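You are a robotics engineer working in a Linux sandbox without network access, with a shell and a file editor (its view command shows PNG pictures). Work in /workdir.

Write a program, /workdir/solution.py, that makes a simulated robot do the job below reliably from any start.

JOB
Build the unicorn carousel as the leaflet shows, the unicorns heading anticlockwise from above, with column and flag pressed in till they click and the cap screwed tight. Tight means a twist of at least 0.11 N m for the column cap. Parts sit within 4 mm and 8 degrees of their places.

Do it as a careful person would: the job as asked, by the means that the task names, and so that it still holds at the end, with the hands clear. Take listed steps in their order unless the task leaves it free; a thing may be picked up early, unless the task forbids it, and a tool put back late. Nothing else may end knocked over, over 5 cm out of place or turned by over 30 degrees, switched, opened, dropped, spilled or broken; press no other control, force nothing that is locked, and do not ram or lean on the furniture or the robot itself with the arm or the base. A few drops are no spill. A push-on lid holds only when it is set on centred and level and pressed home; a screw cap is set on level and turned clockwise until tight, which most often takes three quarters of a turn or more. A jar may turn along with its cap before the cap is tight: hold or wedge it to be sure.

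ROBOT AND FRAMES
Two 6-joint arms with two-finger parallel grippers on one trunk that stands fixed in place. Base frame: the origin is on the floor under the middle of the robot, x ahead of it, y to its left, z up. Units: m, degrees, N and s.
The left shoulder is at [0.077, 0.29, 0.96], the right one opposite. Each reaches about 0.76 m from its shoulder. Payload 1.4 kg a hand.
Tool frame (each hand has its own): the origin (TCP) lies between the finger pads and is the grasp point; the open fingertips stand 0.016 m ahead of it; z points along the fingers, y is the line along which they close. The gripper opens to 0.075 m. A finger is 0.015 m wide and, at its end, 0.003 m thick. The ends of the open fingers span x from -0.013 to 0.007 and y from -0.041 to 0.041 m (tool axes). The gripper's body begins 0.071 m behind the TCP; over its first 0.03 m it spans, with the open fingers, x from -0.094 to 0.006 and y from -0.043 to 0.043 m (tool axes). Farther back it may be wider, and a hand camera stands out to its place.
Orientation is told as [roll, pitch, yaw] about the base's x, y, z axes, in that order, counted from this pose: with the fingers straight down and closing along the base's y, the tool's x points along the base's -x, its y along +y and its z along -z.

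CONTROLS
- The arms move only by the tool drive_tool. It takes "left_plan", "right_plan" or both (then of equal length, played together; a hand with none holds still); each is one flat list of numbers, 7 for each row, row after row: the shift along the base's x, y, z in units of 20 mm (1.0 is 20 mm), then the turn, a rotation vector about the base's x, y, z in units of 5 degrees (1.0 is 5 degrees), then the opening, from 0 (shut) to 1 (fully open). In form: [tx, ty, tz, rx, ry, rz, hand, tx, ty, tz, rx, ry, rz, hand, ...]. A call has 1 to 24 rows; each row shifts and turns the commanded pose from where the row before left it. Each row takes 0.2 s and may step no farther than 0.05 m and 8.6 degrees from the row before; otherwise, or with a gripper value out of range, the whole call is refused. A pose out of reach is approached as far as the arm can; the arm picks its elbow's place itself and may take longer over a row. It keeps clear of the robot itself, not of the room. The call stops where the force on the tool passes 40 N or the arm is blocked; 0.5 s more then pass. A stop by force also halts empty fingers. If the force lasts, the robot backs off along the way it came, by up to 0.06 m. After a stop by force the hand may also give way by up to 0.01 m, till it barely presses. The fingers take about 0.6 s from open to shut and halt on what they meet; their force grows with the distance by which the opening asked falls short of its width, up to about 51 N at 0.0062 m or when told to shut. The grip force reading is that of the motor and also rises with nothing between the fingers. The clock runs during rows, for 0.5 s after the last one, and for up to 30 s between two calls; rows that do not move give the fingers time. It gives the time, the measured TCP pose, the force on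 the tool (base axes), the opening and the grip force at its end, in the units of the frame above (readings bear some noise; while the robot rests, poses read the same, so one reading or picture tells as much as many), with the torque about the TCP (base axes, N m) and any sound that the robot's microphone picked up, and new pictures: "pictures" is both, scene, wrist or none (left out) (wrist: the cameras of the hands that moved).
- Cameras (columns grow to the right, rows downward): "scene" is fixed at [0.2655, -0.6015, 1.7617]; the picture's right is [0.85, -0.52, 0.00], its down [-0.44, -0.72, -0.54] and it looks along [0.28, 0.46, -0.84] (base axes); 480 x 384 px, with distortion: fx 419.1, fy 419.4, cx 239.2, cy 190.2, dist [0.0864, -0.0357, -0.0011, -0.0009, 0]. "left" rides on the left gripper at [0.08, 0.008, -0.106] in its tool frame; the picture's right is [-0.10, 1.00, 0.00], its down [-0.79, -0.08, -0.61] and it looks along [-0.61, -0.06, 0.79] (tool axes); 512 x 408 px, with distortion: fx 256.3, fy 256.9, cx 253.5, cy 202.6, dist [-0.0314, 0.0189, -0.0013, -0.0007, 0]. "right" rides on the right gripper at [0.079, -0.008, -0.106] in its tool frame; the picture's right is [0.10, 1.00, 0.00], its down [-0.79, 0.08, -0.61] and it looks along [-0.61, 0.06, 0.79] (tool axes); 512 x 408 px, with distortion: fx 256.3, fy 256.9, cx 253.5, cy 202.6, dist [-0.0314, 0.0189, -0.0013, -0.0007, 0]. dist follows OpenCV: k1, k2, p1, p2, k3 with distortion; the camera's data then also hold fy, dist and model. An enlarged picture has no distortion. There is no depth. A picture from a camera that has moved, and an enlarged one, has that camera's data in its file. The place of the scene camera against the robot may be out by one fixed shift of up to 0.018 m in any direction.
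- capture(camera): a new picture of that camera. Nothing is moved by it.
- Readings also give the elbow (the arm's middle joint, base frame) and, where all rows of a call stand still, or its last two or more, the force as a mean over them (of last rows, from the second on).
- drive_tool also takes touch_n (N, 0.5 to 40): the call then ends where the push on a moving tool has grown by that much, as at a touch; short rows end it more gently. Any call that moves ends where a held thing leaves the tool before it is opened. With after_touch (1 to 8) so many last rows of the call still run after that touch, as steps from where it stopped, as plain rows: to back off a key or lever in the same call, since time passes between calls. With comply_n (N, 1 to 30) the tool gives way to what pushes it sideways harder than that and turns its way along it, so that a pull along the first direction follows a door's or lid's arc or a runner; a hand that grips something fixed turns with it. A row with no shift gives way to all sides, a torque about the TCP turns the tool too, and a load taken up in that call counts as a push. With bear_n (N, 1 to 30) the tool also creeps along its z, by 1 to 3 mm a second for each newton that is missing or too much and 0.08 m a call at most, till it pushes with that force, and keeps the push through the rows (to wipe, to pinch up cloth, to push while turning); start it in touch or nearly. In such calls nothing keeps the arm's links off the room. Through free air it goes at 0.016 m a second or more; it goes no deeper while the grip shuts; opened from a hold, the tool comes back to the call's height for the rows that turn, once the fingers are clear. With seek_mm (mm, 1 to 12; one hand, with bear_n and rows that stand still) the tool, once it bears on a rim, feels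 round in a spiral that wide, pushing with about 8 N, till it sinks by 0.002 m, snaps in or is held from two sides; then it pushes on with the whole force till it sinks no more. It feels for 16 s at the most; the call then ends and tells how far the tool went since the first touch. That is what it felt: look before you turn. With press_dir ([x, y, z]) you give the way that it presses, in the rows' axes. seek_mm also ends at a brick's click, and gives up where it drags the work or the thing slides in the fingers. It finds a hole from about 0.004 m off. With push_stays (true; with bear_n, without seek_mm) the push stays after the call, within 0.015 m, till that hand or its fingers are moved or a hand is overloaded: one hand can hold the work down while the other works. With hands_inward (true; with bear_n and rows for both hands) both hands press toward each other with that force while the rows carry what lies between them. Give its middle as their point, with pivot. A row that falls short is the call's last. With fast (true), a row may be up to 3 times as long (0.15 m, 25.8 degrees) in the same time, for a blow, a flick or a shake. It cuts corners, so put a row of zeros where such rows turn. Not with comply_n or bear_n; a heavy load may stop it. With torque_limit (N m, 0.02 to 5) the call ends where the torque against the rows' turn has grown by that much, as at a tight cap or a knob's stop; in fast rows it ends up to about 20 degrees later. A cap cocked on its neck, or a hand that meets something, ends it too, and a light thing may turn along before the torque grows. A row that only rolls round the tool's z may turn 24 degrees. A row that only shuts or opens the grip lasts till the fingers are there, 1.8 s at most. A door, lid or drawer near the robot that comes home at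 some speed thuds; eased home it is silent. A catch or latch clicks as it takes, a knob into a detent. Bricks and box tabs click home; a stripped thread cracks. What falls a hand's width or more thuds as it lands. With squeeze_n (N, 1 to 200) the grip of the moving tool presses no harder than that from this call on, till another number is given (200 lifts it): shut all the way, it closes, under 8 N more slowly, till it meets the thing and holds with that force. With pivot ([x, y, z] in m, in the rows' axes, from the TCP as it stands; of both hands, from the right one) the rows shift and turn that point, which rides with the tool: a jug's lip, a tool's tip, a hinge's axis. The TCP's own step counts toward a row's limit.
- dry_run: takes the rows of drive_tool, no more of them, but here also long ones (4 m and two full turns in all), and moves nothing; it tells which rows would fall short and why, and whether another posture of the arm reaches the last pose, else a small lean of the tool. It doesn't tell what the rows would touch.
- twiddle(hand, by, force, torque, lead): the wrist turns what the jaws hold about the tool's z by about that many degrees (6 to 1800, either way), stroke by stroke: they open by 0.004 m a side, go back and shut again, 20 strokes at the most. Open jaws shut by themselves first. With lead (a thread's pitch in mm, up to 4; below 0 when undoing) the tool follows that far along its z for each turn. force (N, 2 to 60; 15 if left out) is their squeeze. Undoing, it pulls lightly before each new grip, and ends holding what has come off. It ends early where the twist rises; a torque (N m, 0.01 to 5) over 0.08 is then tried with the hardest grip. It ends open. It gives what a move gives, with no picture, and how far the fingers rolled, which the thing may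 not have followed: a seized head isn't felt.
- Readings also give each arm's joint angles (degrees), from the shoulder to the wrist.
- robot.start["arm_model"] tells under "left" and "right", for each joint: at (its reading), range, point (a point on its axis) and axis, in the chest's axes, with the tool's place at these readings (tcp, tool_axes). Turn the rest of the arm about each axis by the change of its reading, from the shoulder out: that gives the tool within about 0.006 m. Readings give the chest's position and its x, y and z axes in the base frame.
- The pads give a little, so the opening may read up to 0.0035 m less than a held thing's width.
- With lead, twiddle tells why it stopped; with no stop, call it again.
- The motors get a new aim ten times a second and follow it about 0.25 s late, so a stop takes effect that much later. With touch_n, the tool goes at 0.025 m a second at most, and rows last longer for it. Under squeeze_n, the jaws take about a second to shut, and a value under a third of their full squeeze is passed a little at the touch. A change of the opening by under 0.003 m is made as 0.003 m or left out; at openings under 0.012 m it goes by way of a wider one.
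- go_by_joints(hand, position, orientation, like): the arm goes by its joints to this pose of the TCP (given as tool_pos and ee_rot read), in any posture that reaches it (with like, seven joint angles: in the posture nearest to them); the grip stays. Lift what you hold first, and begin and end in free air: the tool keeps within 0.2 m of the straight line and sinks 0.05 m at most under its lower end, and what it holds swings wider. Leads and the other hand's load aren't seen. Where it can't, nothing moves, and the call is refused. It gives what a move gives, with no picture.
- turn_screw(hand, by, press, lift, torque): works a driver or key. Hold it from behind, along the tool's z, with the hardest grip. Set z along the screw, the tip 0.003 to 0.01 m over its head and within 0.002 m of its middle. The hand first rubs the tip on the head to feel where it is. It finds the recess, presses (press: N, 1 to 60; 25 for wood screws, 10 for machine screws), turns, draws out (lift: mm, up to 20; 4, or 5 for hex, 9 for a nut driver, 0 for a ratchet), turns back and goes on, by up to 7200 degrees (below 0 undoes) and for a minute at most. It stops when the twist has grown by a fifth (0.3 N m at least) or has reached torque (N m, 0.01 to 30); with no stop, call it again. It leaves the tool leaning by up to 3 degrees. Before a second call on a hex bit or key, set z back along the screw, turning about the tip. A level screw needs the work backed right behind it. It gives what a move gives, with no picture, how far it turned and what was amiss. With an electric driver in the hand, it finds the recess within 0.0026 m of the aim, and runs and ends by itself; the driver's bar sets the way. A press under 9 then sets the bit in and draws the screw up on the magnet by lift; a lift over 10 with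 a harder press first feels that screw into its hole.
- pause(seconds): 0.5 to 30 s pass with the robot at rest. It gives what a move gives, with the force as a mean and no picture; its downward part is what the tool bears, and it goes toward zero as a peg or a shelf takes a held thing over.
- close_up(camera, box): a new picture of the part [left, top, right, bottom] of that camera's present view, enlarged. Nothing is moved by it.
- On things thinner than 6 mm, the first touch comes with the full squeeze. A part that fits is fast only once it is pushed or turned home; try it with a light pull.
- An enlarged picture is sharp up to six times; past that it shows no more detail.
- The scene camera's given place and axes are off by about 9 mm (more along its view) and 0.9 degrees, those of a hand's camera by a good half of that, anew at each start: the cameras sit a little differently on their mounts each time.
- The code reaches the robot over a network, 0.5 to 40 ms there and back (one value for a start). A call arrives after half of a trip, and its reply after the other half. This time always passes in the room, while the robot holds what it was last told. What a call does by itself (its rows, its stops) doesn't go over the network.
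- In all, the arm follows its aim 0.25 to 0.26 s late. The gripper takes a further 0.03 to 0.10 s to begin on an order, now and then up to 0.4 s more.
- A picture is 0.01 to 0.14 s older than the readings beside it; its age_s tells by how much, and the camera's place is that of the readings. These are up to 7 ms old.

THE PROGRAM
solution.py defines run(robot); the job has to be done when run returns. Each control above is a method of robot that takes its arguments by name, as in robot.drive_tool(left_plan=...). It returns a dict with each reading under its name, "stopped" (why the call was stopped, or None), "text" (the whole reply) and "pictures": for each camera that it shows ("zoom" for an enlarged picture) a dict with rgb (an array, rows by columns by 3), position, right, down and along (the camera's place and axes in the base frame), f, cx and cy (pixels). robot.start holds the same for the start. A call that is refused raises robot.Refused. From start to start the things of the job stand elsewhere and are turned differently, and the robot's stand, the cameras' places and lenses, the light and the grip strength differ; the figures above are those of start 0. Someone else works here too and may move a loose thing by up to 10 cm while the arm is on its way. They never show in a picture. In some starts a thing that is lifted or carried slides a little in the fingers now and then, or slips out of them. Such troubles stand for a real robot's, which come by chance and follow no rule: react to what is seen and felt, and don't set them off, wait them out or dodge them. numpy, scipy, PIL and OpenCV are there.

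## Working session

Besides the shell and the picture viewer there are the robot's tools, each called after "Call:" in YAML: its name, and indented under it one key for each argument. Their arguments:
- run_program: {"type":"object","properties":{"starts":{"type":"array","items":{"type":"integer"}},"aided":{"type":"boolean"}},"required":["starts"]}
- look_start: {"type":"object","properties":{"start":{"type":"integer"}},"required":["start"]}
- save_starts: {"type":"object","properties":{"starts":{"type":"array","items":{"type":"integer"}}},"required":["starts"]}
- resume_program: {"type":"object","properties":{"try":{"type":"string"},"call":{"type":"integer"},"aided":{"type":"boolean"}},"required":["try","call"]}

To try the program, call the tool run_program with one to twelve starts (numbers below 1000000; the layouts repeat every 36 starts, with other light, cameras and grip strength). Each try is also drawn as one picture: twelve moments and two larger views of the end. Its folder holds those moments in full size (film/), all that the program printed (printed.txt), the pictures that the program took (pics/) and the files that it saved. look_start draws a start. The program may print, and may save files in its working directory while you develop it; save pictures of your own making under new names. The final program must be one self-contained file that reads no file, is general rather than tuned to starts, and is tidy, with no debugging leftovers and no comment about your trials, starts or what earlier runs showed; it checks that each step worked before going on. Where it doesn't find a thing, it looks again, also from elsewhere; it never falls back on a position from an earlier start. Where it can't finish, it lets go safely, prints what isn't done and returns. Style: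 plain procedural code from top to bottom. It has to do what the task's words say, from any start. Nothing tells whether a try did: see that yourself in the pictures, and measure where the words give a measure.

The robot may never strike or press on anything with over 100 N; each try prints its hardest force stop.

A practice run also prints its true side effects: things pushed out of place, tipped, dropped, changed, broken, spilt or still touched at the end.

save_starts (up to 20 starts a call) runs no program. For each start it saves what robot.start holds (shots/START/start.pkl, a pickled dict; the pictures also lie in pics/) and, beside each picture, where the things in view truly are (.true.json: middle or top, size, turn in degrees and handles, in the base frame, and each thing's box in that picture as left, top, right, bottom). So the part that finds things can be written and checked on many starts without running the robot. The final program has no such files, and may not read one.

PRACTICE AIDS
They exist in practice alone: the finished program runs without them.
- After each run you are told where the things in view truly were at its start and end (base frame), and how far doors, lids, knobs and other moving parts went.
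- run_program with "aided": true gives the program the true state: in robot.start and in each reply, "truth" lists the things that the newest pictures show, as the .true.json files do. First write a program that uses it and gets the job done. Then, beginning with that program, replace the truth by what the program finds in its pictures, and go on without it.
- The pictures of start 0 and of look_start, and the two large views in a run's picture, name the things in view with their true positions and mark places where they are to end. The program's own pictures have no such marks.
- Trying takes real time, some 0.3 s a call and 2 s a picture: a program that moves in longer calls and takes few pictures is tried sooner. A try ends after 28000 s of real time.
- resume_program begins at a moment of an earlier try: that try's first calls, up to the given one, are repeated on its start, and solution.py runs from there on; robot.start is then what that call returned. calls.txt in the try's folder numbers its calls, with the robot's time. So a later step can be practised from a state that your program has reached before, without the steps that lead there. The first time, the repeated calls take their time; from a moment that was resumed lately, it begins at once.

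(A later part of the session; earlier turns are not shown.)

```bash
cd /workdir && cat src/60_vision.py src/85_turning.py
```

```text
# ------------------------------------------------------------------------------ fitting outlines

SLIDE = 110


def snap(arm, centre=None, radius=1.0):
    """An undistorted picture from the hand's camera, enlarged round a point if one is given."""
    camera, lens, size = tool_now(arm) @ arm["mount"], arm["lens"], arm["size"]
    local = 0.4 * UP if centre is None else carry(inv(camera), centre)
    span = 2 * max(radius, 0.07) * lens["f"] * norm(local) / local[2] ** 2
    half = size / 2 * np.clip(span / size[1], 1 / 6, 1)
    middle = np.clip(local[:2] / local[2] * lens["f"] + [lens["cx"], lens["cy"]], half, size - half)
    corners = np.r_[middle - half, middle + half].tolist()
    told = WORLD["robot"].close_up(camera=arm["side"], box=corners)["pictures"]["zoom"]
    own = moved_balls(tool_now(arm), hand_balls(arm["width"])[:IN_VIEW])
    picture = {"rgb": told["rgb"], "f": told["f"], "centre": np.array([told["cx"], told["cy"]]),
               "pose": camera, "arm": arm, "scale": told["f"] / norm(local),
               "smooth": cv2.GaussianBlur(told["rgb"].astype(np.float32), (0, 0), 0.8),
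               "hands": np.r_[own, arm_balls(other(arm), posture(other(arm)), other(arm)["width"])],
               "loads": [one["held"] for one in WORLD["arms"] if one["held"]]}
    snapped(picture, told)  #D
    return picture


def pixels(picture, points):
    local = carry(inv(picture["pose"]), points)
    return local[..., :2] / np.maximum(local[..., 2:], MM) * picture["f"] + picture["centre"]


def rays(picture, spots):
    flat = (np.asarray(spots, float) - picture["centre"]) / picture["f"]
    return unit(np.insert(flat, 2, 1, axis=-1)) @ picture["pose"][:3, :3].T


def on_level(picture, spots, height):
    """Where the rays through these pixels meet a level plane."""
    eye, along = picture["pose"][:3, 3], rays(picture, spots)
    return eye + along * (height - eye[2]) / np.minimum(along[..., 2:], -0.01)


def hidden_by_shape(shape, points, eye):
    """Which points, in the shape's frame, it hides from the eye."""
    way, hidden = eye - points, np.zeros(len(points), bool)
    with np.errstate(all="ignore"):
        for cx, cy, r0, z0, r1, z1 in shape["faces"]:
            x, y = points[:, 0] - cx, points[:, 1] - cy
            if abs(z1 - z0) < 1e-6:
                t = (z0 - points[:, 2]) / way[:, 2]
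                r = np.hypot(x + t * way[:, 0], y + t * way[:, 1])
                hidden |= (t > 0) & (t < 1) & ((r - r0) * (r - r1) < 0)
                continue
            slope = (r1 - r0) / (z1 - z0)
            r, growth = r0 + slope * (points[:, 2] - z0), slope * way[:, 2]
            a = way[:, 0] ** 2 + way[:, 1] ** 2 - growth ** 2
            b = x * way[:, 0] + y * way[:, 1] - r * growth
            root = np.sqrt(b * b - a * (x * x + y * y - r * r))
            for t in ((-b - root) / a, (-b + root) / a):
                z = points[:, 2] + t * way[:, 2]
                hidden |= (t > 0) & (t < 1) & ((z - z0) * (z - z1) < 0)
        for planes in shape["blocks"]:
            rate = way @ planes[:, :3].T + 1e-12
            t = (planes[:, 3] - 0.2 * MM - points @ planes[:, :3].T) / rate
            hidden |= np.where(rate < 0, t, 0).max(1) < np.where(rate > 0, t, 1).min(1)
    return hidden


def hidden_by_balls(spheres, points, eye):
    way, centres = points - eye, spheres[:, :3] - eye
    length, dots = np.sum(way ** 2, axis=-1)[..., None], way @ centres.T
    t = np.clip(dots / length, 0, 1)
    return (np.sum(centres ** 2, axis=1) - 2 * t * dots + t * t * length
            < spheres[:, 3] ** 2).any(-1)


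def hidden_by_solids(things, points, eyes):
    """A rough test for many eyes at once; gives a row for each eye."""
    hidden = np.zeros((len(eyes), len(points)), bool)
    for thing in things:
        back = inv(thing["pose"])
        origins = carry(back, eyes)[:, None]
        way = carry(back, points) - origins + 1e-9
        for solid in thing["shape"]["solids"]:
            start, half = origins - solid[:3], solid[3:6] + solid[6] * np.array([1, 1, 0])
            low, high = (-half - start) / way, (half - start) / way
            enter = np.minimum(low, high).max(-1).clip(0)
            leave = np.maximum(low, high).min(-1).clip(None, 0.98)
            hit = enter < leave
            if solid[6]:
                t = -np.sum(start[..., :2] * way[..., :2], -1) / np.sum(way[..., :2] ** 2, -1)
                nearest = start + np.clip(t, enter, leave)[..., None] * way
                hit &= norm(nearest[..., :2], axis=-1) < solid[6]
            hidden |= hit
    return hidden


def hidden_by_things(things, points, eye):
    hidden = np.zeros(len(points), bool)
    for thing in things:
        bound = np.r_[middle_of(thing), thing["shape"]["radius"]][None]
        near = hidden_by_balls(bound, points, eye) & ~hidden
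        if near.any():
            back = inv(thing["pose"] @ thing.get("squash", np.eye(4)))
            hidden[near] = hidden_by_shape(thing["shape"], carry(back, points[near]),
                                           carry(back, eye))
    return hidden


def outline(shape, eye, gap):
    """Points and tangents of the edges that the shape shows to the eye, in its own frame."""
    rows = []
    for cx, cy, r, z, out, up in shape["rims"]:
        count = int(np.clip(2 * np.pi * r / gap, 12, 120))
        c, s = [f(np.arange(count) * 2 * np.pi / count) for f in (np.cos, np.sin)]
        rows.append(np.c_[cx + r * c, cy + r * s, z + 0 * c, -s, c, 0 * c,
                          out * c, out * s, up + 0 * c])
    lines = [np.r_[ends, 0, 0, 0] for ends in shape["lines"]]
    for cx, cy, r0, z0, r1, z1 in shape["faces"]:
        if z1 - z0 > 2 * MM:
            slope = (r1 - r0) / (z1 - z0)
            cosine = (r0 + slope * (eye[2] - z0)) / (np.hypot(eye[0] - cx, eye[1] - cy) + 1e-9)
            for sign in (1, -1) if abs(cosine) < 0.95 else ():
                angle = bearing(eye - [cx, cy, 0]) + sign * np.arccos(cosine)
                c, s = np.cos(angle), np.sin(angle)
                lines.append(np.array([cx + r0 * c, cy + r0 * s, z0,
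                                       cx + r1 * c, cy + r1 * s, z1, c, s, -slope]))
    for row in lines:
        way = row[3:6] - row[:3]
        count = int(np.clip(norm(way) / gap, 1, 60))
        points = row[:3] + way * (np.arange(count)[:, None] + 0.5) / count
        rows.append(np.c_[points, np.tile(np.r_[unit(way), row[6:]], (count, 1))])
    rows = np.concatenate(rows)
    rows = rows[~hidden_by_shape(shape, rows[:, :3] + 0.25 * MM * rows[:, 6:], eye)]
    return rows[:, :3], rows[:, 3:6]


def projected(picture, thing):
    """The points of a thing's outline: in its frame, in the picture, and their normals there."""
    squash, eye = thing.get("squash", np.eye(4)), picture["pose"][:3, 3]
    pose = thing["pose"] @ squash
    gap = 5 * norm(middle_of(thing) - eye) / picture["f"]
    local, tangents = outline(thing["shape"], carry(inv(pose), eye), gap)
    spots = pixels(picture, carry(pose, local))
    along = unit(pixels(picture, carry(pose, local + 1e-4 * tangents)) - spots)
    return carry(squash, local), spots, along @ [[0, 1], [-1, 0]]


def drawn(picture, thing):
    """Like projected(), but only what nothing else hides.

    A standing pole is also left out close to a held part, whose edges would be taken for its tip.
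    """
    local, spots, normals = projected(picture, thing)
    points, eye = carry(thing["pose"], local), picture["pose"][:3, 3]
    keep = (spots > 4).all(1) & (spots < np.array(picture["rgb"].shape[1::-1]) - 5).all(1)
    keep &= ~hidden_by_balls(picture["hands"], points, eye)
    for load in picture["loads"] if thing["kind"] == "pole" and thing["placed"] else ():
        veil = moved_balls(load["pose"], load["shape"]["balls"] + [0, 0, 0, 3.5 * MM])
        keep &= ~hidden_by_balls(veil, points, eye)
    others = [one for one in all_but(thing, thing.get("original")) if one.get("sure")]
    keep[keep] = ~hidden_by_things(others, points[keep] + 0.3 * MM * unit(eye - points[keep]), eye)
    return local[keep], spots[keep], normals[keep]


def sample(image, spots):
    return cv2.remap(image, *spots.astype(np.float32).transpose(2, 0, 1), cv2.INTER_LINEAR,
                     borderMode=cv2.BORDER_REPLICATE)


def edge_maps(picture):
    """How much there is of an edge at each pixel, for twelve directions; with a margin of SLIDE."""
    if "edges" not in picture:
        gx, gy = [cv2.Sobel(picture["smooth"], -1, *way, scale=0.125) for way in ((1, 0), (0, 1))]
        xx, xy, yy = (gx * gx).sum(2), (gx * gy).sum(2), (gy * gy).sum(2)
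        maps = []
        for angle in np.arange(12) * np.pi / 12:
            c, s = float(np.cos(angle)), float(np.sin(angle))
            share = (xx * c * c + 2 * xy * c * s + yy * s * s) / (xx + yy + 25)
            maps.append(np.pad(cv2.GaussianBlur(share ** 3, (0, 0), 1.3), SLIDE))
        picture["edges"] = np.array(maps)
    return picture["edges"]


def directions(normals):
    return np.round(bearing(normals) * 12 / np.pi).astype(int) % 12


def best_slide(picture, things, doubt):
    """The shift in pixels that lays the outlines of things, which may be off by doubt, best."""
    scale = picture["f"] / norm(middle_of(things[-1]) - picture["pose"][:3, 3])
    reach = int(np.clip(doubt * scale, 2, SLIDE))
    size, away = 2 * reach + 1, np.linspace(-1, 1, 2 * reach + 1) ** 2
    scores, maps = np.full((size, size), 1e-6, np.float32), edge_maps(picture)
    for thing in things:
        _, spots, normals = drawn(picture, thing)
        for (x, y), way in zip(np.round(spots).astype(int) + SLIDE - reach, directions(normals)):
            scores += maps[way, y:y + size, x:x + size]
    scores *= 1 - 0.12 * (away + away[:, None])
    return np.array(np.unravel_index(scores.argmax(), scores.shape))[::-1] - reach


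def find_edges(picture, thing, reach, slide=0):
    """For each point of the outline, the three strongest edges across it."""
    local, spots, normals = drawn(picture, thing)
    if len(local) < 5:
        return None
    steps = np.arange(-reach - 1, reach + 1.01, 0.5)
    across = (spots + slide)[:, None] + steps[:, None] * normals[:, None]
    along = normals[:, None, ::-1] * [1, -1]
    profile = sum(sample(picture["smooth"], across + k * along) for k in (-1, 0, 1)) / 3
    slope = cv2.GaussianBlur(norm(profile[:, 2:] - profile[:, :-2], axis=2), (5, 1), 1)
    before, here, after = slope[:, :-2], slope[:, 1:-1], slope[:, 2:]
    peaks = np.where((here > before) & (here >= after), here, 0)
    top = np.arange(len(local))[:, None], np.argsort(-peaks, axis=1)[:, :3]
    offsets = steps[2:-2] + 0.25 * (before - after) / np.minimum(before - 2 * here + after, -1e-6)
    power = peaks[top]
    found = power > np.maximum(2.5, 0.2 * power[:, :1])
    levels = np.where(found, offsets[top], 1e3) + np.sum(normals * (spots + slide), 1)[:, None]
    return {"picture": picture, "thing": thing, "local": local, "normals": normals,
            "levels": levels, "power": power * found, "slide": slide}


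def misfit(cue, slide=0):
    """How far each point of the outline lies from its nearest edge, and how strong that is."""
    spots = pixels(cue["picture"], carry(cue["thing"]["pose"], cue["local"])) + slide
    errors = np.sum(cue["normals"] * spots, 1)[:, None] - cue["levels"]
    nearest = np.arange(len(errors)), abs(errors).argmin(1)
    return errors[nearest], cue["power"][nearest]


def near(subject, shifts, turns, pose=None, reference=None):
    """A belief that a thing or camera has a pose, maybe relative to another, within mm and deg."""
    spread = np.r_[np.broadcast_to(shifts, 3) * MM, np.broadcast_to(turns, 3) * DEG]
    return subject, reference, subject["pose"].copy() if pose is None else pose, spread


def improve(cues, beliefs, scale):
    """One Gauss-Newton step on the poses that the beliefs are about; gives the information."""
    free = list({id(belief[0]): belief[0] for belief in beliefs}.values())
    slots = {id(one): slice(6 * i, 6 * i + 6) for i, one in enumerate(free)}
    rows, errors = [], []

    def add(error, blocks):
        row = np.zeros((len(error), 6 * len(free)))
        for one, block in blocks:
            if id(one) in slots:
                row[:, slots[id(one)]] = block
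        rows.append(row)
        errors.append(error)

    for cue in cues:
        picture, thing, normals = cue["picture"], cue["thing"], cue["normals"]
        error, power = misfit(cue, cue["slide"])
        weight = (np.sqrt(np.minimum(power / 12, 1) * min(1, 80 / len(error)))
                  / (1 + (error / scale) ** 2))
        error = error - np.sum(normals * cue["slide"], 1)
        cue["slide"] = 0
        points = carry(thing["pose"], cue["local"])
        local = carry(inv(picture["pose"]), points)
        pull = np.c_[normals, -np.sum(normals * local[:, :2], 1) / local[:, 2]]
        pull = pull * (weight * picture["f"] / local[:, 2])[:, None] @ picture["pose"][:3, :3].T
        add(weight * error, [(one, sign * np.c_[pull, np.cross(points - one["pose"][:3, 3], pull)])
                             for one, sign in ((thing, 1), (picture, -1))])
    for subject, reference, pose, spread in beliefs:
        expected = pose if reference is None else reference["pose"] @ pose
        own = np.kron(np.eye(2), expected[:3, :3].T) / spread[:, None]
        blocks = [(subject, own)]
        if reference is not None:
            lever = np.eye(6)
            lever[:3, 3:] = np.cross(np.eye(3), expected[:3, 3] - reference["pose"][:3, 3]).T
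            blocks.append((reference, -own @ lever))
        add(own @ difference(subject["pose"], expected), blocks)
    matrix = np.concatenate(rows)
    information = matrix.T @ matrix
    step = -np.linalg.solve(information, matrix.T @ np.concatenate(errors))
    for one in free:
        one["pose"] = nudged(one["pose"], step[slots[id(one)]])
    return information


def fit(pictures, searches, beliefs):
    """Lay outlines on the pictures' edges. searches: groups of things and how far off each may be.

    Each thing's "match" then tells, for each picture, the share of its outline that fits.
    """
    things, cues = [thing for group, _ in searches for thing in group], []
    for picture, (group, doubt) in itertools.product(pictures, searches):
        slide = best_slide(picture, group, doubt) if doubt else 0
        cues += [find_edges(picture, thing, 8, slide) for thing in group]
    for reach, scales in ((0, (5, 5, 4)), (8, (4, 3, 2)), (5, (2, 1.5, 1)), (3, (0.8, 0.8))):
        if reach:
            cues = [find_edges(picture, thing, reach) for picture in pictures for thing in things]
        for scale in scales:
            information = improve([cue for cue in cues if cue], beliefs, scale)
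    for i, thing in enumerate(things):
        own = cues[i::len(things)]
        thing["match"] = np.array([np.mean(abs(misfit(cue)[0]) < 1.2) if cue else 0 for cue in own])
        thing["points"] = np.array([len(cue["local"]) if cue else 0 for cue in own])
    fitted(pictures, things, cues)  #D
    return information


def share_of(things, which=slice(None)):
    """The share of these things' outlines that lay on edges in some pictures of the last fit."""
    return (sum(np.sum((thing["match"] * thing["points"])[which]) for thing in things)
            / (sum(np.sum(thing["points"][which]) for thing in things) + 10))
# ------------------------------------------------------------------------ turning about the axis

STEP = 5 * DEG
LEAD = 3.2 * MM / (2 * np.pi)                 # the cap's way down for each radian
TWIST, ENOUGH = 0.165, 0.14                   # N m aimed at and accepted; 0.11 is asked
FELT = 0.05                                   # N m that stand out from the readings' noise


def arcs(arm, point, opening, obstacles, wanted):
    """The best run of tool poses, STEP apart and anticlockwise, in which the fingertips grip an
    upright axis at a point; gives its cost, too."""
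    headings = bearing(point - arm["root"][:3, 3]) + np.arange(-30, 31) * STEP
    best = (np.inf, None)
    for tilt in np.arange(0, 71, 10) * DEG:
        tools = (shift(*point) @ hand_pose(headings, np.full(len(headings), tilt))
                 @ shift(-3 * MM, 0, -7 * MM))
        joints = solve_joints(arm["root"], tools)
        costs = awkwardness(joints)
        good = np.isfinite(costs)
        costs[good] += crowding(arm, joints[good], opening, obstacles)
        for length in range(3, min(int(abs(wanted) / STEP) + 2, 37)):
            runs = np.lib.stride_tricks.sliding_window_view(costs, length + 1).max(1)
            cost = runs.min() + 0.6 * np.ceil(abs(wanted) / STEP / length - 0.01)
            if cost < best[0]:
                best = (cost, tools[runs.argmin():][:length + 1])
    return best


def stroke(arm, tools):
    """Turn what stands between the jaws along a run of tool poses; gives by how much."""
    set_jaws(arm, 0)
    if not 0.02 < arm["width"] < 0.035:
        raise Trouble("the hand is not holding the column's top")
    start = tool_now(arm)
    follow(arm, solve_joints(arm["root"], tools[1:]), 0.011, learn=False)
    angle = difference(tool_now(arm), start)[5]
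    say("stroke", arm["side"], dg(angle), mm(arm["width"]), md(difference(tool_now(arm), tools[-1])))  #D
    return angle


def spin_deck(angle):
    """Turn the deck, with all that is on it, by the column's neck or by the cap on that."""
    column, capped = things_of("column")[0], things_of("cap")[0]["placed"]
    neck, opening = carry(column["pose"], (158 if capped else 146) * MM * UP), 0.043
    arm, (_, tools) = min([(arm, arcs(arm, neck, opening, WORLD["things"], angle)) for arm in WORLD["arms"]],
                          key=lambda pair: pair[1][0])
    if tools is None:
        raise Trouble("the deck cannot be turned")
    tools = tools[::int(np.sign(angle))]
    park(other(arm))
    approach(arm, tools[0], opening, 8)
    glide(arm, tools[0])
    while True:
        run = tools[:round(abs(angle) / STEP) + 1]
        settle(arm, run[0], np.zeros(3), ROUGH, 2)
        turned = stroke(arm, run)
        spin_model(turned)
        angle -= turned
        set_jaws(arm, opening)
        if abs(angle) < 2 * STEP:
            break
        follow(arm, solve_joints(arm["root"], run[::-1][1:]), 0.02)
    draw_back(arm, WORLD["things"])


def rim_grips(arm):
    """Tool poses in which the fingertips pinch the deck's rim from above and below; best first."""
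    around, skew, dip = RANDOM.uniform((0, -25, 10), (360, 25, 25), (4000, 3)).T * DEG
    tools = (things_of("deck")[0]["pose"] @ turn(Z, around) @ shift(75 * MM, 0, 7.5 * MM)
             @ turn(Z, np.pi + skew) @ turn(Y, np.pi / 2 + dip)
             @ turn(Z, RANDOM.choice([-90, 90], len(dip)) * DEG)
             @ shift(-1.5 * MM, 0, (7.5 * np.sin(dip) - 9) * MM))
    joints = solve_joints(arm["root"], tools)
    costs = awkwardness(joints) + 2 * dip + abs(skew)
    good = cheapest(costs, 600)
    costs = costs[good] + crowding(arm, joints[good], 0.028, WORLD["things"])
    return [(costs[i], tools[good[i]]) for i in cheapest(costs, 12)]


def plan_screwing(point, chance):
    """The arm that is to turn the cap, its strokes, and the pose in which the other one holds.

    Chance has a say in the choice, so that a plan that has failed is not simply repeated.
    """
    best = (np.inf, None, None, None)
    for holder, bias in zip(WORLD["arms"], RANDOM.uniform(0, chance, 2)):
        for cost, tool in rim_grips(holder):
            busy = arm_things(holder, solve_joints(holder["root"], tool))
            more, tools = arcs(other(holder), point, 0.044, WORLD["things"] + [
                {**one, "kind": "arm"} for one in busy], 2 * np.pi)
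            cost += more + bias + RANDOM.uniform(0, chance)
            if cost < best[0] and way_out(holder, tool, 0.028, WORLD["things"]) is not None:
                best = (cost, other(holder), tools, tool)
    if best[1] is None:
        raise Trouble("the cap cannot be reached for screwing")
    say("screwing", best[1]["side"], f"{best[0]:.1f}", len(best[2]), dg(np.arccos(-best[2][0, 2, 2])))  #D
    return best[1:]


def moment_about(arm, point, count):
    """The mean of some readings of the moment about the upright through a point of the tool."""
    wrenches = [arm["wrench"]]
    for _ in range(count - 1):
        take_readings(WORLD["robot"].pause(seconds=0.5))
        _DBG["calls"] += 1  #D
        wrenches.append(arm["wrench"])
    wrench = np.mean(wrenches, 0)
    return wrench[5] - np.cross(tool_now(arm)[:3, :3] @ point, wrench[:3])[2]


def sight(arm, part, neighbour):
    """Fit two parts of the carousel in this hand's picture alone, so in its arm's own frame."""
    pictures, relative = [snap(arm, middle_of(part), 0.09)], inv(part["pose"]) @ neighbour["pose"]
    looked(pictures, arm, part, neighbour, 0)  #D
    beliefs = [near(part, 3, 0.7), near(neighbour, (0.5, 0.5, 1.5), 0.7, relative, part)]
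    fit(pictures, [([part], 8 * MM)], beliefs)
    fit(pictures, [([part, neighbour], 0)], beliefs)
    say("sight", arm["side"], f"{share_of([part]):.2f} {share_of([neighbour]):.2f}", part["points"], neighbour["points"], md(difference(part["pose"], beliefs[0][2])), mm((inv(neighbour["pose"]) @ part["pose"])[:3, 3]))  #D
    if share_of([part]) < 0.45:
        raise Trouble(f"the {part['kind']} is not where it was")


def pinch_rim(arm, hold):
    """Pinch the deck's rim, anew if it has crept away; hold is counted from the deck's middle."""
    base, deck = carousel()[0], things_of("deck")[0]
    sight(arm, deck, base)
    tool = shift(*deck["pose"][:3, 3]) @ hold
    base["pose"] = base["home"] = shift(*base["pose"][:2, 3], TABLE)
    ride()
    error = difference(tool @ shift(z=12 * MM), tool_now(arm) @ shift(z=12 * MM))
    say("pinch", md(error), mm(arm["width"]))  #D
    if arm["opening"] or norm(error[:2]) > 2.5 * MM:
        set_jaws(arm, 0.028)
        glide(arm, tool)
        settle(arm, tool, 12 * MM * UP, gauge_for((1, 1, 0.6), 2), 4)
        set_jaws(arm, 0)
    if not 0.01 < arm["width"] < 0.02:
        raise Trouble("the hand is not holding the deck's rim")


def find_cap(arm):
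    """Where this hand is to take the cap; also notes how far down that has been screwed."""
    canopy, cap = things_of("canopy")[0], things_of("cap")[0]
    sight(arm, cap, canopy)
    point = carry(cap["pose"], 9.5 * MM * UP)
    height = carry(canopy["seat"] @ inv(canopy["pose"]), cap["pose"][:3, 3])[2]
    cap["seat"][2, 3] = np.clip(height, 149 * MM, 156 * MM)
    ride()
    say("cap at", mm(height))  #D
    return point


def screw_stroke(arm, tools, point, force, idle=(), wary=False):
    """Turn along a run of tool poses, pressing on a point, till the twist has come up or stays high.

    Gives rows of the step's number, the moment read and the twist. The joints' friction shows in
    the moments, so what such rows of idle strokes tell is taken off. It turns three steps at a
    time while no twist is felt.
    """
    path = solve_joints(arm["root"], shift(z=-np.arange(len(tools)) * STEP * LEAD) @ tools)
    ways, axis = ways_along(path), carry(inv(tools[0]), point)
    step, readings, strain = 0, [], [0.0] if wary else []
    while step < len(ways) and len(strain) < 8 and sum(strain[-1:]) < TWIST:
        rows = []
        for k in range(step, min(step + (1 if strain else 3), len(ways))):
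            give = give_for(arm, path[k + 1], axis, -force * min(k / 2 + 0.5, 1) * UP,
                            -sum(strain[-1:]) * UP)
            rows += [command_for(arm, joints, ways[k]) + give
                     for joints in (path[k:k + 2].mean(0), path[k + 1])]
        drive(arm, rows)
        step, friction = k + 1, np.inf
        if idle:
            steps, moments, _ = np.transpose(idle)
            friction = np.average(moments, weights=np.exp(-((steps - step) / 3) ** 2))
        doubtful = strain or moment_about(arm, axis, 1) - friction > FELT
        moment = moment_about(arm, axis, 5 if doubtful else 1 if idle else 3)
        readings.append((step, moment, moment - friction))
        strain = strain + [moment - friction] if moment - friction > FELT else []
    drive(arm, [command_for(arm, path[step], np.zeros(6)) + give * part for part in (0.6, 0.3, 0)])
    say("twists", *[f"{k}:{1000 * (t if idle else m):.0f}" for k, m, t in readings], mm(arm["width"]))  #D
    return readings


def shut_on_cap(arm):
    set_jaws(arm, 0)
    if abs(arm["width"] / MM - HOLDS["cap"][0]) > 4:
        raise Trouble("the hand is not holding the cap properly")


def click_again(arm, tools):
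    """Press the column, which has popped out of its catch, back in by the cap."""
    joints = solve_joints(arm["root"], tools)
    give = give_for(arm, joints, np.zeros(3), -20 * UP)
    best = np.argmin(norm(give, axis=1) / (10 * DEG) + awkwardness(joints + 0.7 * give))
    follow(arm, joints[:best + 1], 0.025)
    for force in FITS["column"].forces:
        settle(arm, tools[best], np.zeros(3), ROUGH, 2)
        shut_on_cap(arm)
        press(arm, 7 * MM * UP, force)
        set_jaws(arm, 0.044)
        if WORLD["clicked"]:
            return follow(arm, joints[best::-1], 0.025)
    raise Trouble("the column does not click in again")


def screw_cap(attempt):
    """Hold the deck by its rim and turn the cap till it takes enough twist."""
    deck, cap = things_of("deck")[0], things_of("cap")[0]
    planned = carry(cap["pose"], 6 * MM * UP)
    arm, tools, hold = plan_screwing(planned, 3 * attempt)
    holder, tools = other(arm), shift(*-planned) @ tools[::-1]
    park(arm)
    approach(holder, hold, 0.028, 7)
    hold = shift(*-deck["pose"][:3, 3]) @ hold
    pinch_rim(holder, hold)
    above = shift(*carry(cap["pose"], 12 * MM * UP)) @ tools[0]
    approach(arm, above, 0.044, 30)
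    glide(arm, above)
    idle, force, turned, twist = [], 3.5, 0, 0
    while force < 7 and turned < 1200 * DEG:
        point = find_cap(arm)
        run = shift(*point) @ tools
        if not WORLD["clicked"]:
            set_jaws(holder, 0.028)
            click_again(arm, run)
            pinch_rim(holder, hold)
            continue
        settle(arm, run[0], np.zeros(3), ROUGH, 2)
        if not idle:
            idle = screw_stroke(arm, run, point, 0)
            follow(arm, solve_joints(arm["root"], run[::-1]), 0.025)
            continue
        shut_on_cap(arm)
        readings = screw_stroke(arm, run, point, force, idle, twist > FELT)
        set_jaws(arm, 0.044)
        steps, _, twist = readings[-1]
        turned += steps * STEP
        cap["seat"][2, 3] -= steps * STEP * LEAD
        if twist > ENOUGH and WORLD["clicked"]:
            break
        force += 1.5 * (steps < len(run) - 1)
        idle += readings if twist < FELT else []
        follow(arm, solve_joints(arm["root"], run[steps::-1]), 0.025)
        pinch_rim(holder, hold)
    ride()
    let_go(arm, cap)
    set_jaws(holder, 0.028)
    draw_back(holder, WORLD["things"])
    if twist < ENOUGH or cap["seat"][2, 3] > 153 * MM or not WORLD["clicked"]:
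        raise Trouble("the cap does not get tight")
```

```bash
cd /workdir && for s in 12 15 13 10 4 14; do echo "=== $s"; grep -E "MISHAP|shove|saved s|thud" runs/067_start$s/log.txt | cut -c1-150; done
```

```text
=== 12
[148|375] saved s01
[165|419] saved s02
[220|494] saved s03
[253|548] saved s04
[263|575] MISHAP no clear way for the right arm
[271|600] MISHAP the column cannot be put on with this grip
[380|738] MISHAP the column does not go on
[464|887] saved s05
[498|947] MISHAP no clear way for the left arm
[598|1140] MISHAP the pole is not where it was
[685|1343] MISHAP the hand is not holding the pole properly
[773|1535] MISHAP the pole is not where it was
[853|1718] MISHAP the pole is not where it was
[1000|2002] MISHAP a straight move is out of reach
[1063|2129] saved s06
[1063|2129] shove right 9.5 [ 0.2  1.8 12.4] [41.9  4.5 -9. ] [ 0.3   0.66 -0.69] [12.  9.  0.  0.  0.] [ 12.78  55.81  81.97  10.29 -36.09 -10.52]
[1080|2207] MISHAP the long straw cannot be taken or pushed
[1088|2227] MISHAP the long straw cannot be taken or pushed
[1097|2255] MISHAP the long straw cannot be taken or pushed
[1106|2287] MISHAP the long straw cannot be taken or pushed
[1115|2318] MISHAP the long straw cannot be taken or pushed
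[1125|2350] MISHAP the long straw cannot be taken or pushed
[1135|2385] shove right 12.0 [-2.4 -2.2 11.9] [42.7 27.7 -9. ] [ 0.24  0.58 -0.78] [12. 12.  0.  0.  0.] [ 14.58  59.03  71.17  24.61 -30.41 -11.97]
[1248|2617] MISHAP the short straw cannot be taken or pushed
[1307|2779] MISHAP the short straw is not to be found
[1316|2795] MISHAP the short straw cannot be taken or pushed
[1324|2822] MISHAP the short straw cannot be taken or pushed
[1333|2855] MISHAP the short straw cannot be taken or pushed
[1353|2911] MISHAP the short straw cannot be taken or pushed
[1362|2941] MISHAP the short straw cannot be taken or pushed
[1416|3081] MISHAP the short straw is not to be found
[1467|3199] MISHAP the short straw is not to be found
=== 15
[198|494] saved s01
[198|494] saved s02
[204|516] MISHAP the disc is not where it was
[258|609] saved s03
[288|662] saved s04
[292|675] MISHAP the column is not where it was
[304|702] MISHAP the column is not where it was
[315|723] MISHAP the column is not where it was
[366|813] saved s05
[369|828] MISHAP no clear way for the right arm
[448|985] MISHAP the pole is not where it was
[479|1058] MISHAP the pole is not where it was
[558|1243] MISHAP the pole is not where it was
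[640|1437] MISHAP the pole is not where it was
[716|1606] MISHAP the pole is not where it was
[757|1709] MISHAP the pole is not where it was
[796|1790] MISHAP the hand is not holding the pole properly
[827|1872] MISHAP the pole is not where it was
[911|2086] MISHAP the pole is not where it was
=== 13
[149|379] saved s01
[149|379] saved s02
[208|462] saved s03
[245|523] saved s04
[245|523] shove right 5.6 [ 45.3 -47.5   4.8] [-54.   44.2  -9. ] [ 0.68  0.25 -0.69] [21. 33. 42. 48. 45.] [  1.28  70.53  52.16  13.3  -13.26 -24.  
[312|679] saved s05
[445|923] saved s06
[603|1204] saved s07
[617|1241] MISHAP test
[708|1402] MISHAP the white unicorn is not in its place
[913|1811] saved s08
[940|1862] MISHAP the canopy is not in its place
[1027|2060] MISHAP the canopy is not to be found
[1113|2279] MISHAP the canopy is not to be found
[1198|2495] MISHAP the canopy is not to be found
[1266|2652] MISHAP the canopy is not to be found
[1342|2827] MISHAP the canopy is not to be found
[1423|3007] MISHAP the canopy is not to be found
[1500|3177] MISHAP the canopy is not to be found
[1590|3395] MISHAP the canopy is not to be found
=== 10
[144|364] saved s01
[144|364] saved s02
[148|382] MISHAP the disc is not where it was
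[198|473] saved s03
[230|527] saved s04
[263|586] saved s05
[403|841] saved s06
[510|1035] EVENT right ['heard: thud']
[549|1098] saved s07
[571|1168] MISHAP test
[728|1460] MISHAP the white unicorn does not go on
[847|1660] MISHAP the white unicorn does not go on
[998|1990] saved s08
[1022|2035] saved s09
[1063|2104] saved s10
[1226|2398] saved s11
[1278|2558] saved s12
[1304|2614] saved s13
[1344|2683] saved s14
[1356|2715] saved s15
=== 4
=== 14
[149|377] saved s01
```

```bash
cd /workdir && ./lg 067_start15 'axle|aim|settled|watch|plunge|EVENT' 170 60 480 | head -120; cat runs/067_start15/printed.txt | head; ls runs/067_start15
```

```text
[88|200] leaflet 0.93 [698.7  83.5 877.4]
[92|211] recognise deck share 0.82 colours 1.00 [ 490.8 -287.2  763.6] lean 0.3 moved 4.4
[92|211] gap 7.8
[97|223] recognise canopy share 0.83 colours 0.58 [446.7 552.9 776.2] lean 6.0 moved 5.5
[97|223] gap 0.0
[103|237] recognise column share 0.80 colours 0.41 [531.9 223.9 761.9] lean 89.8 moved 113.4
[103|237] gap -0.5
[103|237] board 0.91 [ 419.9 -156.4  743.3]
[103|237] board 0.89 [388.9 407.7 743.7]
[103|237] pole board 0.90 -2.32
[103|237] unicorn board 0.87 0.55
[103|237] purple [ 2.6  -1.12  2.41 -1.2 ]
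[109|255] recognise disc share 0.62 colours 0.07 [ 226.1 -122.7  746.3] lean 0.4 moved 2.4
[115|272] recognise disc share 0.11 colours 0.57 [160.1 619.3 743.7] lean 6.0 moved 79.9
[120|284] recognise disc share 0.03 colours 0.43 [205.7 655.8 746.9] lean 4.8 moved 71.6
[159|386] recognise disc share 0.91 colours 0.65 [ 226.5 -122.8  748.7] lean 0.5 moved 3.8
[159|386] gap 3.4
[165|403] recognise cap share 0.83 colours 1.00 [351.8 232.3 753.2] lean 0.0 moved 2.3
[165|403] gap 1.7
[170|416] recognise crown share 0.85 colours 0.50 [254.9 197.2 752.2] lean 0.2 moved 2.4
[170|416] gap -0.3
[177|438] recognise flag share 0.85 colours 0.96 [507.4 116.9 742.9] lean 96.8 moved 4.7
[177|438] gap -2.3
[183|454] recognise long straw share 0.90 colours 0.97 [ 366.4 -410.6  757.4] lean 0.3 moved 2.9
[183|454] gap -2.7
[187|462] recognise short straw share 0.85 colours 0.91 [ 486.4 -143.6  758.3] lean 0.4 moved 1.7
[187|462] gap 0.0
[192|473] recognise long straw share 0.91 colours 0.20 [338.1 -39.9 769.2] lean 0.1 moved 4.5
[192|473] gap 0.7
[198|494] recognise short straw share 0.72 colours 0.80 [248.7  71.7 747.4] lean 5.5 moved 5.0
[198|494] gap -2.8
[198|494] saved s01
[198|494] room canopy 0.4
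[198|494] room cap 3.0
[198|494] room crown 0.5
[198|494] room flag 0.7
[198|494] room long straw 0.2
[198|494] room short straw 0.2
[198|494] room long straw 0.2
[198|494] room short straw 0.3
[198|494] saved s02
[198|494] PUT disc real 379
[198|494] plan disc right 3.0
[204|516] gap 1.4
[204|516] take disc right share 0.89 colours 0.05 [-0.  -0.1  0.5][-0.86  1.41 -0.02]
[204|516] MISHAP the disc is not where it was
[218|550] recognise disc share 0.91 colours 0.90 [ 226.2 -124.2  748.9] lean 0.2 moved 3.7
[218|550] gap 3.8
[218|550] plan disc right 3.0
[221|557] gap 0.9
[221|557] take disc right share 0.92 colours 0.95 [ 0.7 -0.7  0.6][ 1.36  0.13 -0.  ]
[225|565]   width 49.0 18.1 [-1.   0.1 -0.5][ 0.01 -0.05  0.27]
[228|578] right [  65.02   59.15   61.23   54.     25.52 -102.64]
[230|578] look disc [0.97 0.86] [97 58] [-1.1  0.1 -0.2][-0.13 -1.07  2.67]
[235|584] look disc [0.95 0.94] [93 54] [-0.1 -0.  -0.1][-0.18 -0.   -0.  ]
[242|595] look disc [0.96 0.94] [91 53] [-0. -0. -0.][-0.07  0.34  0.  ]
[245|598] look disc [0.92 0.84] [88 55] [-0.   0.   0.1][-0.03  0.28 -0.  ]
[248|600] look disc [0.92 0.87] [88 53] [ 0.  -0.   0.1][ 0.19  0.21 -0.01]
[249|602] lower 0.0 4.1 [0.2 0.1 4.1][ 0.09 -0.01 -0.26] [ 0.6  -2.4   1.4  -0.03  0.13  0.07]
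[251|602] look disc [0.93 0.82] [88 55] [-0.  -0.  -0.1][-0.18 -0.18 -0.01]
[251|602] engage [ 0.02  0.34 -2.89]
[252|605] lower 1 0.9 [-0.3 -0.8  0.9][-0.46 -0.03 -0.02] [-1.2  -3.8   5.1  -0.07  0.07 -0.03]
[254|605] look disc [0.99 0.88] [70 48] [-0.1  0.1 -0.2][0.43 1.05 3.13]
[254|605] seat 1 [-0.31  0.02  0.76]
[258|609] look disc [0.93 0.88] [80 73] [-0.1  0.7  0.6][-0.76  0.34 -4.14]
[258|609] ON share 0.85 colours 0.95 of 0.93 [-0.1  0.7  0.6][-0.76  0.34 -4.14]
[258|609] saved w01
[258|609] saved s03
[258|609] PUT deck real 448
[258|609] plan deck right 0.3
[263|625] gap -2.0
[263|625] take deck right share 0.86 colours 0.80 [-0.6  1.   0.4][-0.01  0.02  0.29]
[267|633]   width 49.9 40.0 [1.6 0.  0.8][ 0.17 -0.34  0.28]
[270|645] right [ 52.95  34.19 112.34 -21.43   1.41   1.29]
[272|645] look deck [0.91 0.93] [326 292] [-1.1 -1.  -3.7][-0.35  0.39 -4.31]
[278|654] look deck [0.94 0.93] [321 287] [-0. -0.  0.][-0.    0.01 -0.14]
[281|656] look deck [0.94 0.92] [324 286] [-0. -0. -0.][-0.02  0.01 -0.04]
[282|658] lower 2 0.1 [ 0.2 -0.6  0.1][-0.14  0.12 -0.2 ] [-1.8  -2.1   5.3  -0.06  0.08  0.07]
[284|658] look deck [0.83 0.94] [327 279] [1.2 0.5 0. ][ 0.35 -0.18 -0.27]
[284|658] seat 2 [-3.07 -0.24 -4.15]
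[288|662] look deck [0.96 0.91] [377 381] [ 0.5 -1.8 -3.4][ 0.34 -0.26  0.39]
[288|662] ON share 0.92 colours 0.87 of 0.80 [ 0.5 -1.8 -3.4][ 0.34 -0.26  0.39]
[288|662] saved w02
[288|662] saved s04
[288|662] PUT column real 486
[288|662] plan column left 2.2
[292|675] gap -1.1
[292|675] take column left share 0.81 colours 0.13 [0.2 0.7 0. ][-0.12 -0.06 -0.1 ]
[292|675] MISHAP the column is not where it was
[301|694] recognise column share 0.88 colours 0.34 [531.4 224.  761.9] lean 89.7 moved 0.7
[301|694] gap -0.6
[301|694] plan column left 2.2
[304|702] gap -2.3
[304|702] take column left share 0.77 colours 0.13 [0.3 2.6 0. ][-0.03 -0.02  0.05]
[304|702] MISHAP the column is not where it was
[312|718] recognise column share 0.82 colours 0.39 [531.6 224.3 761.4] lean 89.9 moved 1.1
[312|718] gap -1.0
[312|718] plan column left 2.2
[315|723] gap -1.1
[315|723] take column left share 0.75 colours 0.12 [ 1.1  0.9 -0. ][0.12 0.06 0.01]
[315|723] MISHAP the column is not where it was
[326|745] recognise column share 0.75 colours 0.21 [531.6 224.5 761.1] lean 89.7 moved 1.6
[326|745] gap -1.4
[326|745] plan column left 2.2
[329|751] gap -1.4
[329|751] take column left share 0.78 colours 0.21 [0.9 0.4 0. ][-0.06 -0.03 -0.12]
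[334|761]   width 40.7 16.7 [-0.  -0.3 -0.4][ 0.06  0.83 -0.56]
[339|777] left [-56.22  29.19 107.33  53.   -39.9   78.14]
[341|777] look column [0.49 0.75] [180 100] [ 0.7  1.5 -0.8][0.11 0.14 0.96]
[341|777] in hand 0.57 -> 0.57 [0. 0. 0.][0. 0. 0.]
[345|783] look column [0.46 0.71] [300 122] [-0.2  0.1 -0.1][0.03 0.13 0.14]
[345|783] in hand 0.52 -> 0.66 [0.5 0.3 0.1][ 0.02 -0.35  2.7 ]
[349|789] look column [0.67 0.77] [300 122] [-0.4 -0.2 -0.2][-0.02  0.33  0.12]
[349|789] in hand 0.68 -> 0.68 [0. 0. 0.][0. 0. 0.]
[352|792] look column [0.6  0.69] [298 127] [-0.3 -0.1  0. ][0.   0.13 0.07]
[352|792] in hand 0.61 -> 0.61 [0. 0. 0.][0. 0. 0.]
[355|796] look column [0.61 0.66] [298 125] [-0.2 -0.2 -0.1][-0.06  0.06 -0.13]
[355|796] in hand 0.61 -> 0.61 [0. 0. 0.][0. 0. 0.]
[356|800] lower 0.0 0.8 [ 0.4 -0.2  0.8][-0.13  0.23  0.  ] [-0.3  -0.1   2.7   0.07  0.12 -0.04]
[358|800] look column [0.63 0.63] [281 122] [-0.1 -1.2 -0.4][-0.49  0.05 -0.02]
Stopped, because the pole is not where it was. Not done: the poles, the straws, the unicorns, the canopy, the cap, screwing the cap tight, checking the unicorns' headings, the crown, the flag, checking the headings again
calls.txt
end.pkl
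film
film.png
fit
log.txt
looks
pics
printed.txt
s01.pkl
s02.pkl
s03.pkl
s04.pkl
s05.pkl
solution.py
w01.pkl
w02.pkl
w03.pkl
w04.pkl
w05.pkl
```

```bash
cd /workdir && ./lg 067_start15 'axle|aim|settled|watch|plunge|EVENT|look |in hand|  poles|gap' 150 364 600 | head -90
```

```text
[366|813] ON share 0.61 colours 0.28 of 0.30 [-0.4  1.4  2.1][ 0.52 -0.33 -1.77]
[366|813] saved w03
[366|813] saved s05
[366|813] choose pole 0.2 0.0
[366|813] PUT pole real 601
[366|813] plan pole right 0.2
[369|828] MISHAP no clear way for the right arm
[382|866] recognise pole share 0.92 colours 0.28 [360.4 -80.  811.3] lean 2.5 moved 2.7
[382|866] choose pole 0.2 0.0
[382|866] plan pole right 0.2
[386|876] take pole right share 0.90 colours 0.95 [ 0.1 -0.3  0. ][0.71 1.76 0.08]
[389|885]   width 5.2 17.5 [-0.5 -0.1 -0.1][-0.37 -1.44 -0.77]
[392|896] right [ 55.24  22.07 121.34 -12.31   2.47   2.81]
[409|912] lower 0.8 -0.4 [ 2.6 -2.1 -0.3][-0.19 -0.43 -0.65] [ 0.5  -0.7   3.8  -0.03  0.09 -0.02]
[411|912] seat 0.8 [-0.41  0.07 -0.16]
[415|916] ON share 0.91 colours 0.98 of 0.82 [0.6 0.1 0.9][-1.56 -1.27  1.93]
[415|916] saved w04
[415|916] choose pole 0.2 0.0
[415|916] PUT pole real 674
[415|916] plan pole left 0.2
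[419|932] take pole left share 0.90 colours 0.95 [-2.1 -2.5  1.6][ 2.46 -1.45  0.01]
[423|940]   width 5.2 16.2 [ 0.6 -1.4  0.2][ 0.33  0.76 -0.46]
[427|954] left [ -7.19  18.58 127.94   8.29  49.03  56.85]
[437|964] lower 0.8 0.0 [1.3 0.7 0. ][ 0.   -0.08  0.11] [-1.2  -1.6   3.8   0.07  0.08  0.  ]
[439|964] seat 0.8 [0.1  0.54 0.41]
[443|968] ON share 0.94 colours 0.98 of 0.92 [0.6 0.5 0.4][1.3  0.94 0.41]
[443|968] saved w05
[443|968] choose pole 0.2 0.0
[443|968] PUT pole real 722
[443|968] plan pole left 0.2
[448|985] take pole left share 0.18 colours 0.36 [-4.6 -2.7  1.5][-0.69  0.59 -0.  ]
[448|985] MISHAP the pole is not where it was
[458|1010] recognise pole share 0.46 colours 0.45 [ 346.8 -173.8  811.5] lean 12.0 moved 24.2
[470|1038] recognise pole share 0.44 colours 0.49 [ 519.  -203.3  744.7] lean 89.6 moved 110.1
[474|1044] recognise pole share 0.73 colours 0.45 [ 386.7 -212.   823.3] lean 67.9 moved 102.1
[474|1044] choose pole 0.9 0.0
[474|1044] plan pole left 0.2
[479|1058] take pole left share 0.24 colours 0.35 [-3.1 -2.6  0.7][ 0.3   0.02 -0.48]
[479|1058] MISHAP the pole is not where it was
[490|1092] recognise pole share 0.44 colours 0.16 [ 281.1 -168.4  758.8] lean 96.9 moved 139.9
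[502|1122] recognise pole share 0.21 colours -0.14 [ 332.4 -142.7  768.1] lean 69.5 moved 148.3
[506|1126] recognise pole share 0.16 colours 0.01 [232.1 -38.5 745.8] lean 90.2 moved 265.3
[510|1130] recognise pole share 0.45 colours 0.96 [271.  -70.9 743.7] lean 90.2 moved 147.8
[554|1228] recognise pole share 0.55 colours 0.82 [ 326.7 -130.8  767.4] lean 102.1 moved 92.3
[554|1228] choose pole 0.2 0.0
[554|1228] plan pole left 0.2
[558|1243] take pole left share 0.28 colours 0.43 [-1.9 -1.3  0.4][ 1.08  0.31 -1.35]
[558|1243] MISHAP the pole is not where it was
[568|1267] recognise pole share 0.48 colours 0.34 [ 196.5 -204.1  749.2] lean 88.9 moved 226.9
[584|1308] recognise pole share 0.08 colours -0.88 [405.9  11.9 761.8] lean 85.5 moved 14.8
[590|1320] recognise pole share 0.45 colours 0.41 [ 374.2 -158.2  778.6] lean 80.0 moved 136.5
[594|1325] recognise pole share 0.15 colours 0.06 [ 366.7 -178.8  755.1] lean 81.9 moved 59.5
```

View /workdir/runs/067_start15/film.png

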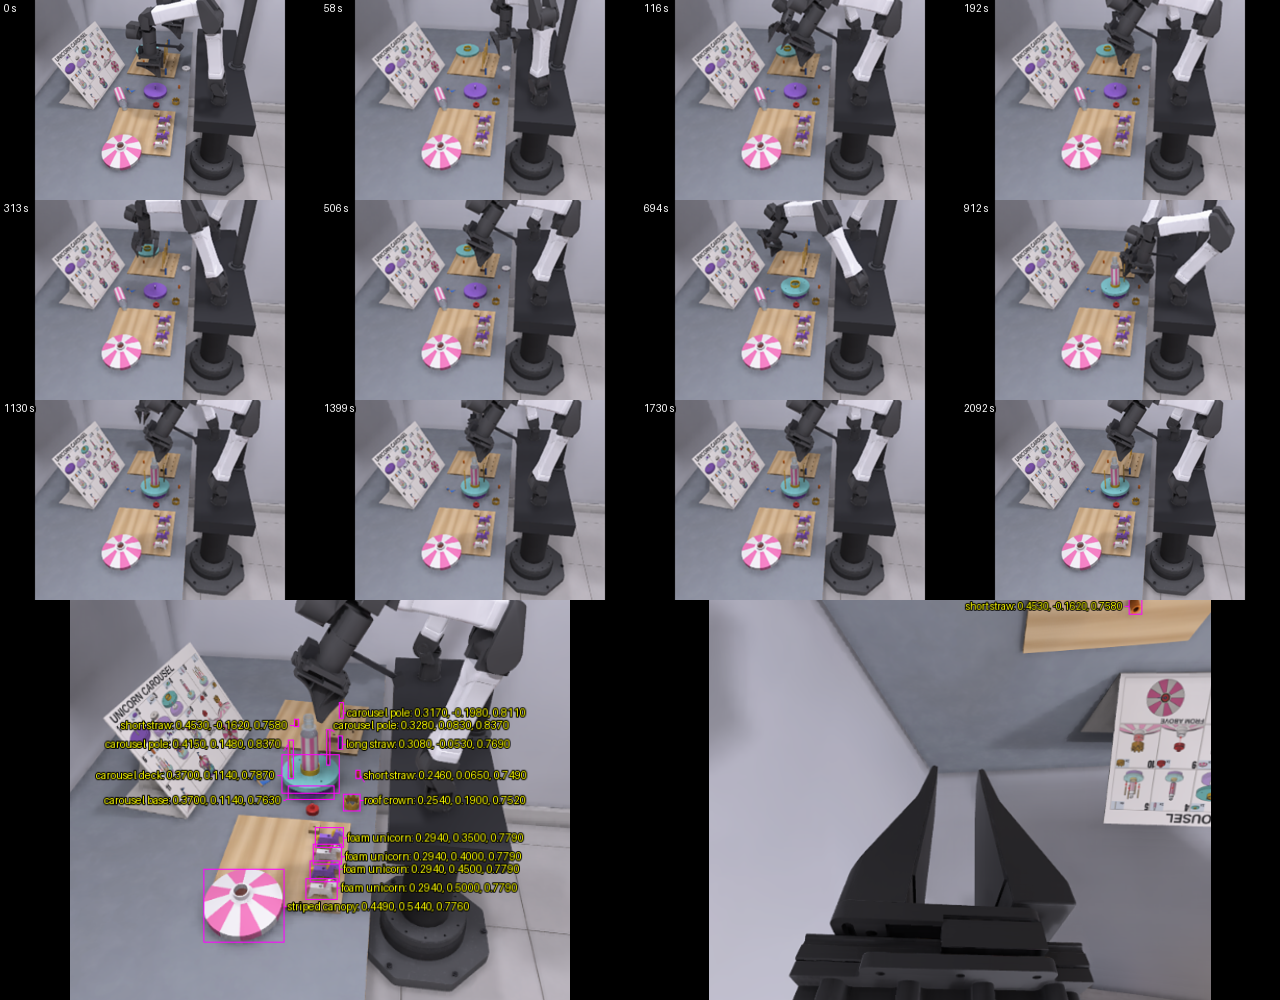

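```bash
cd /workdir && ls runs/067_start15/fit | sed 's/.jpg//' | awk '$1>=384 && $1<=460' | tr '\n' ' '; sed -n 415,449p runs/067_start15/calls.txt | cut -c1-150; cat dev/fits.py | head -30; ls runs/067_start15/pics | wc -l
```

```text
0386 0393 0394 0397 0398 0401 0402 0404 0405 0407 0408 0410 0411 0414 0415 0419 0428 0429 0432 0433 0435 0436 0438 0439 0442 0443 0448 0450 0452 0456 0458 415 916.1 s close_up
416 924.0 s drive_tool
417 927.3 s drive_tool
418 932.0 s drive_tool
419 932.0 s close_up
420 933.6 s drive_tool
421 935.9 s drive_tool
422 937.9 s drive_tool
423 940.2 s drive_tool
424 942.4 s drive_tool
425 948.1 s drive_tool
426 949.2 s drive_tool
427 954.4 s drive_tool
428 954.4 s close_up
429 954.5 s close_up
430 956.7 s drive_tool
431 958.7 s drive_tool
432 958.7 s close_up
433 958.7 s close_up
434 961.3 s drive_tool
435 961.3 s close_up
436 961.3 s close_up
437 963.9 s drive_tool
438 963.9 s close_up
439 964.0 s close_up
440 965.9 s drive_tool
441 968.5 s drive_tool
442 968.5 s close_up
443 968.5 s close_up
444 976.4 s drive_tool
445 977.5 s drive_tool
446 983.2 s drive_tool
447 984.9 s drive_tool
448 985.0 s close_up
449 989.5 s drive_tool
import sys,glob,cv2,numpy as np,os
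from lib import grid
# usage: fits.py cols scale run:n,n,... (n = call number; takes the last fit picture at or before n; n* takes the last two)
ims=[]
for a in sys.argv[3:]:
    r,ns=a.split(':');d=glob.glob(f'/workdir/runs/{r}*')[0];F=sorted(glob.glob(d+'/fit/*.jpg'));N=[int(os.path.basename(f)[:4]) for f in F]
    for n in ns.split(','):
        k=max(i for i,x in enumerate(N) if x<=int(n.rstrip('*')))
        ims+=[cv2.imread(f)[:,:,::-1] for f in F[k-n.count('*'):k+1]]
grid(ims,int(sys.argv[1]),float(sys.argv[2]))
694
```

```bash
cd /workdir && ./py fits.py 3 0.8 '067_start15:419,428,429,442,443,448'
```

```text
(no output)
```

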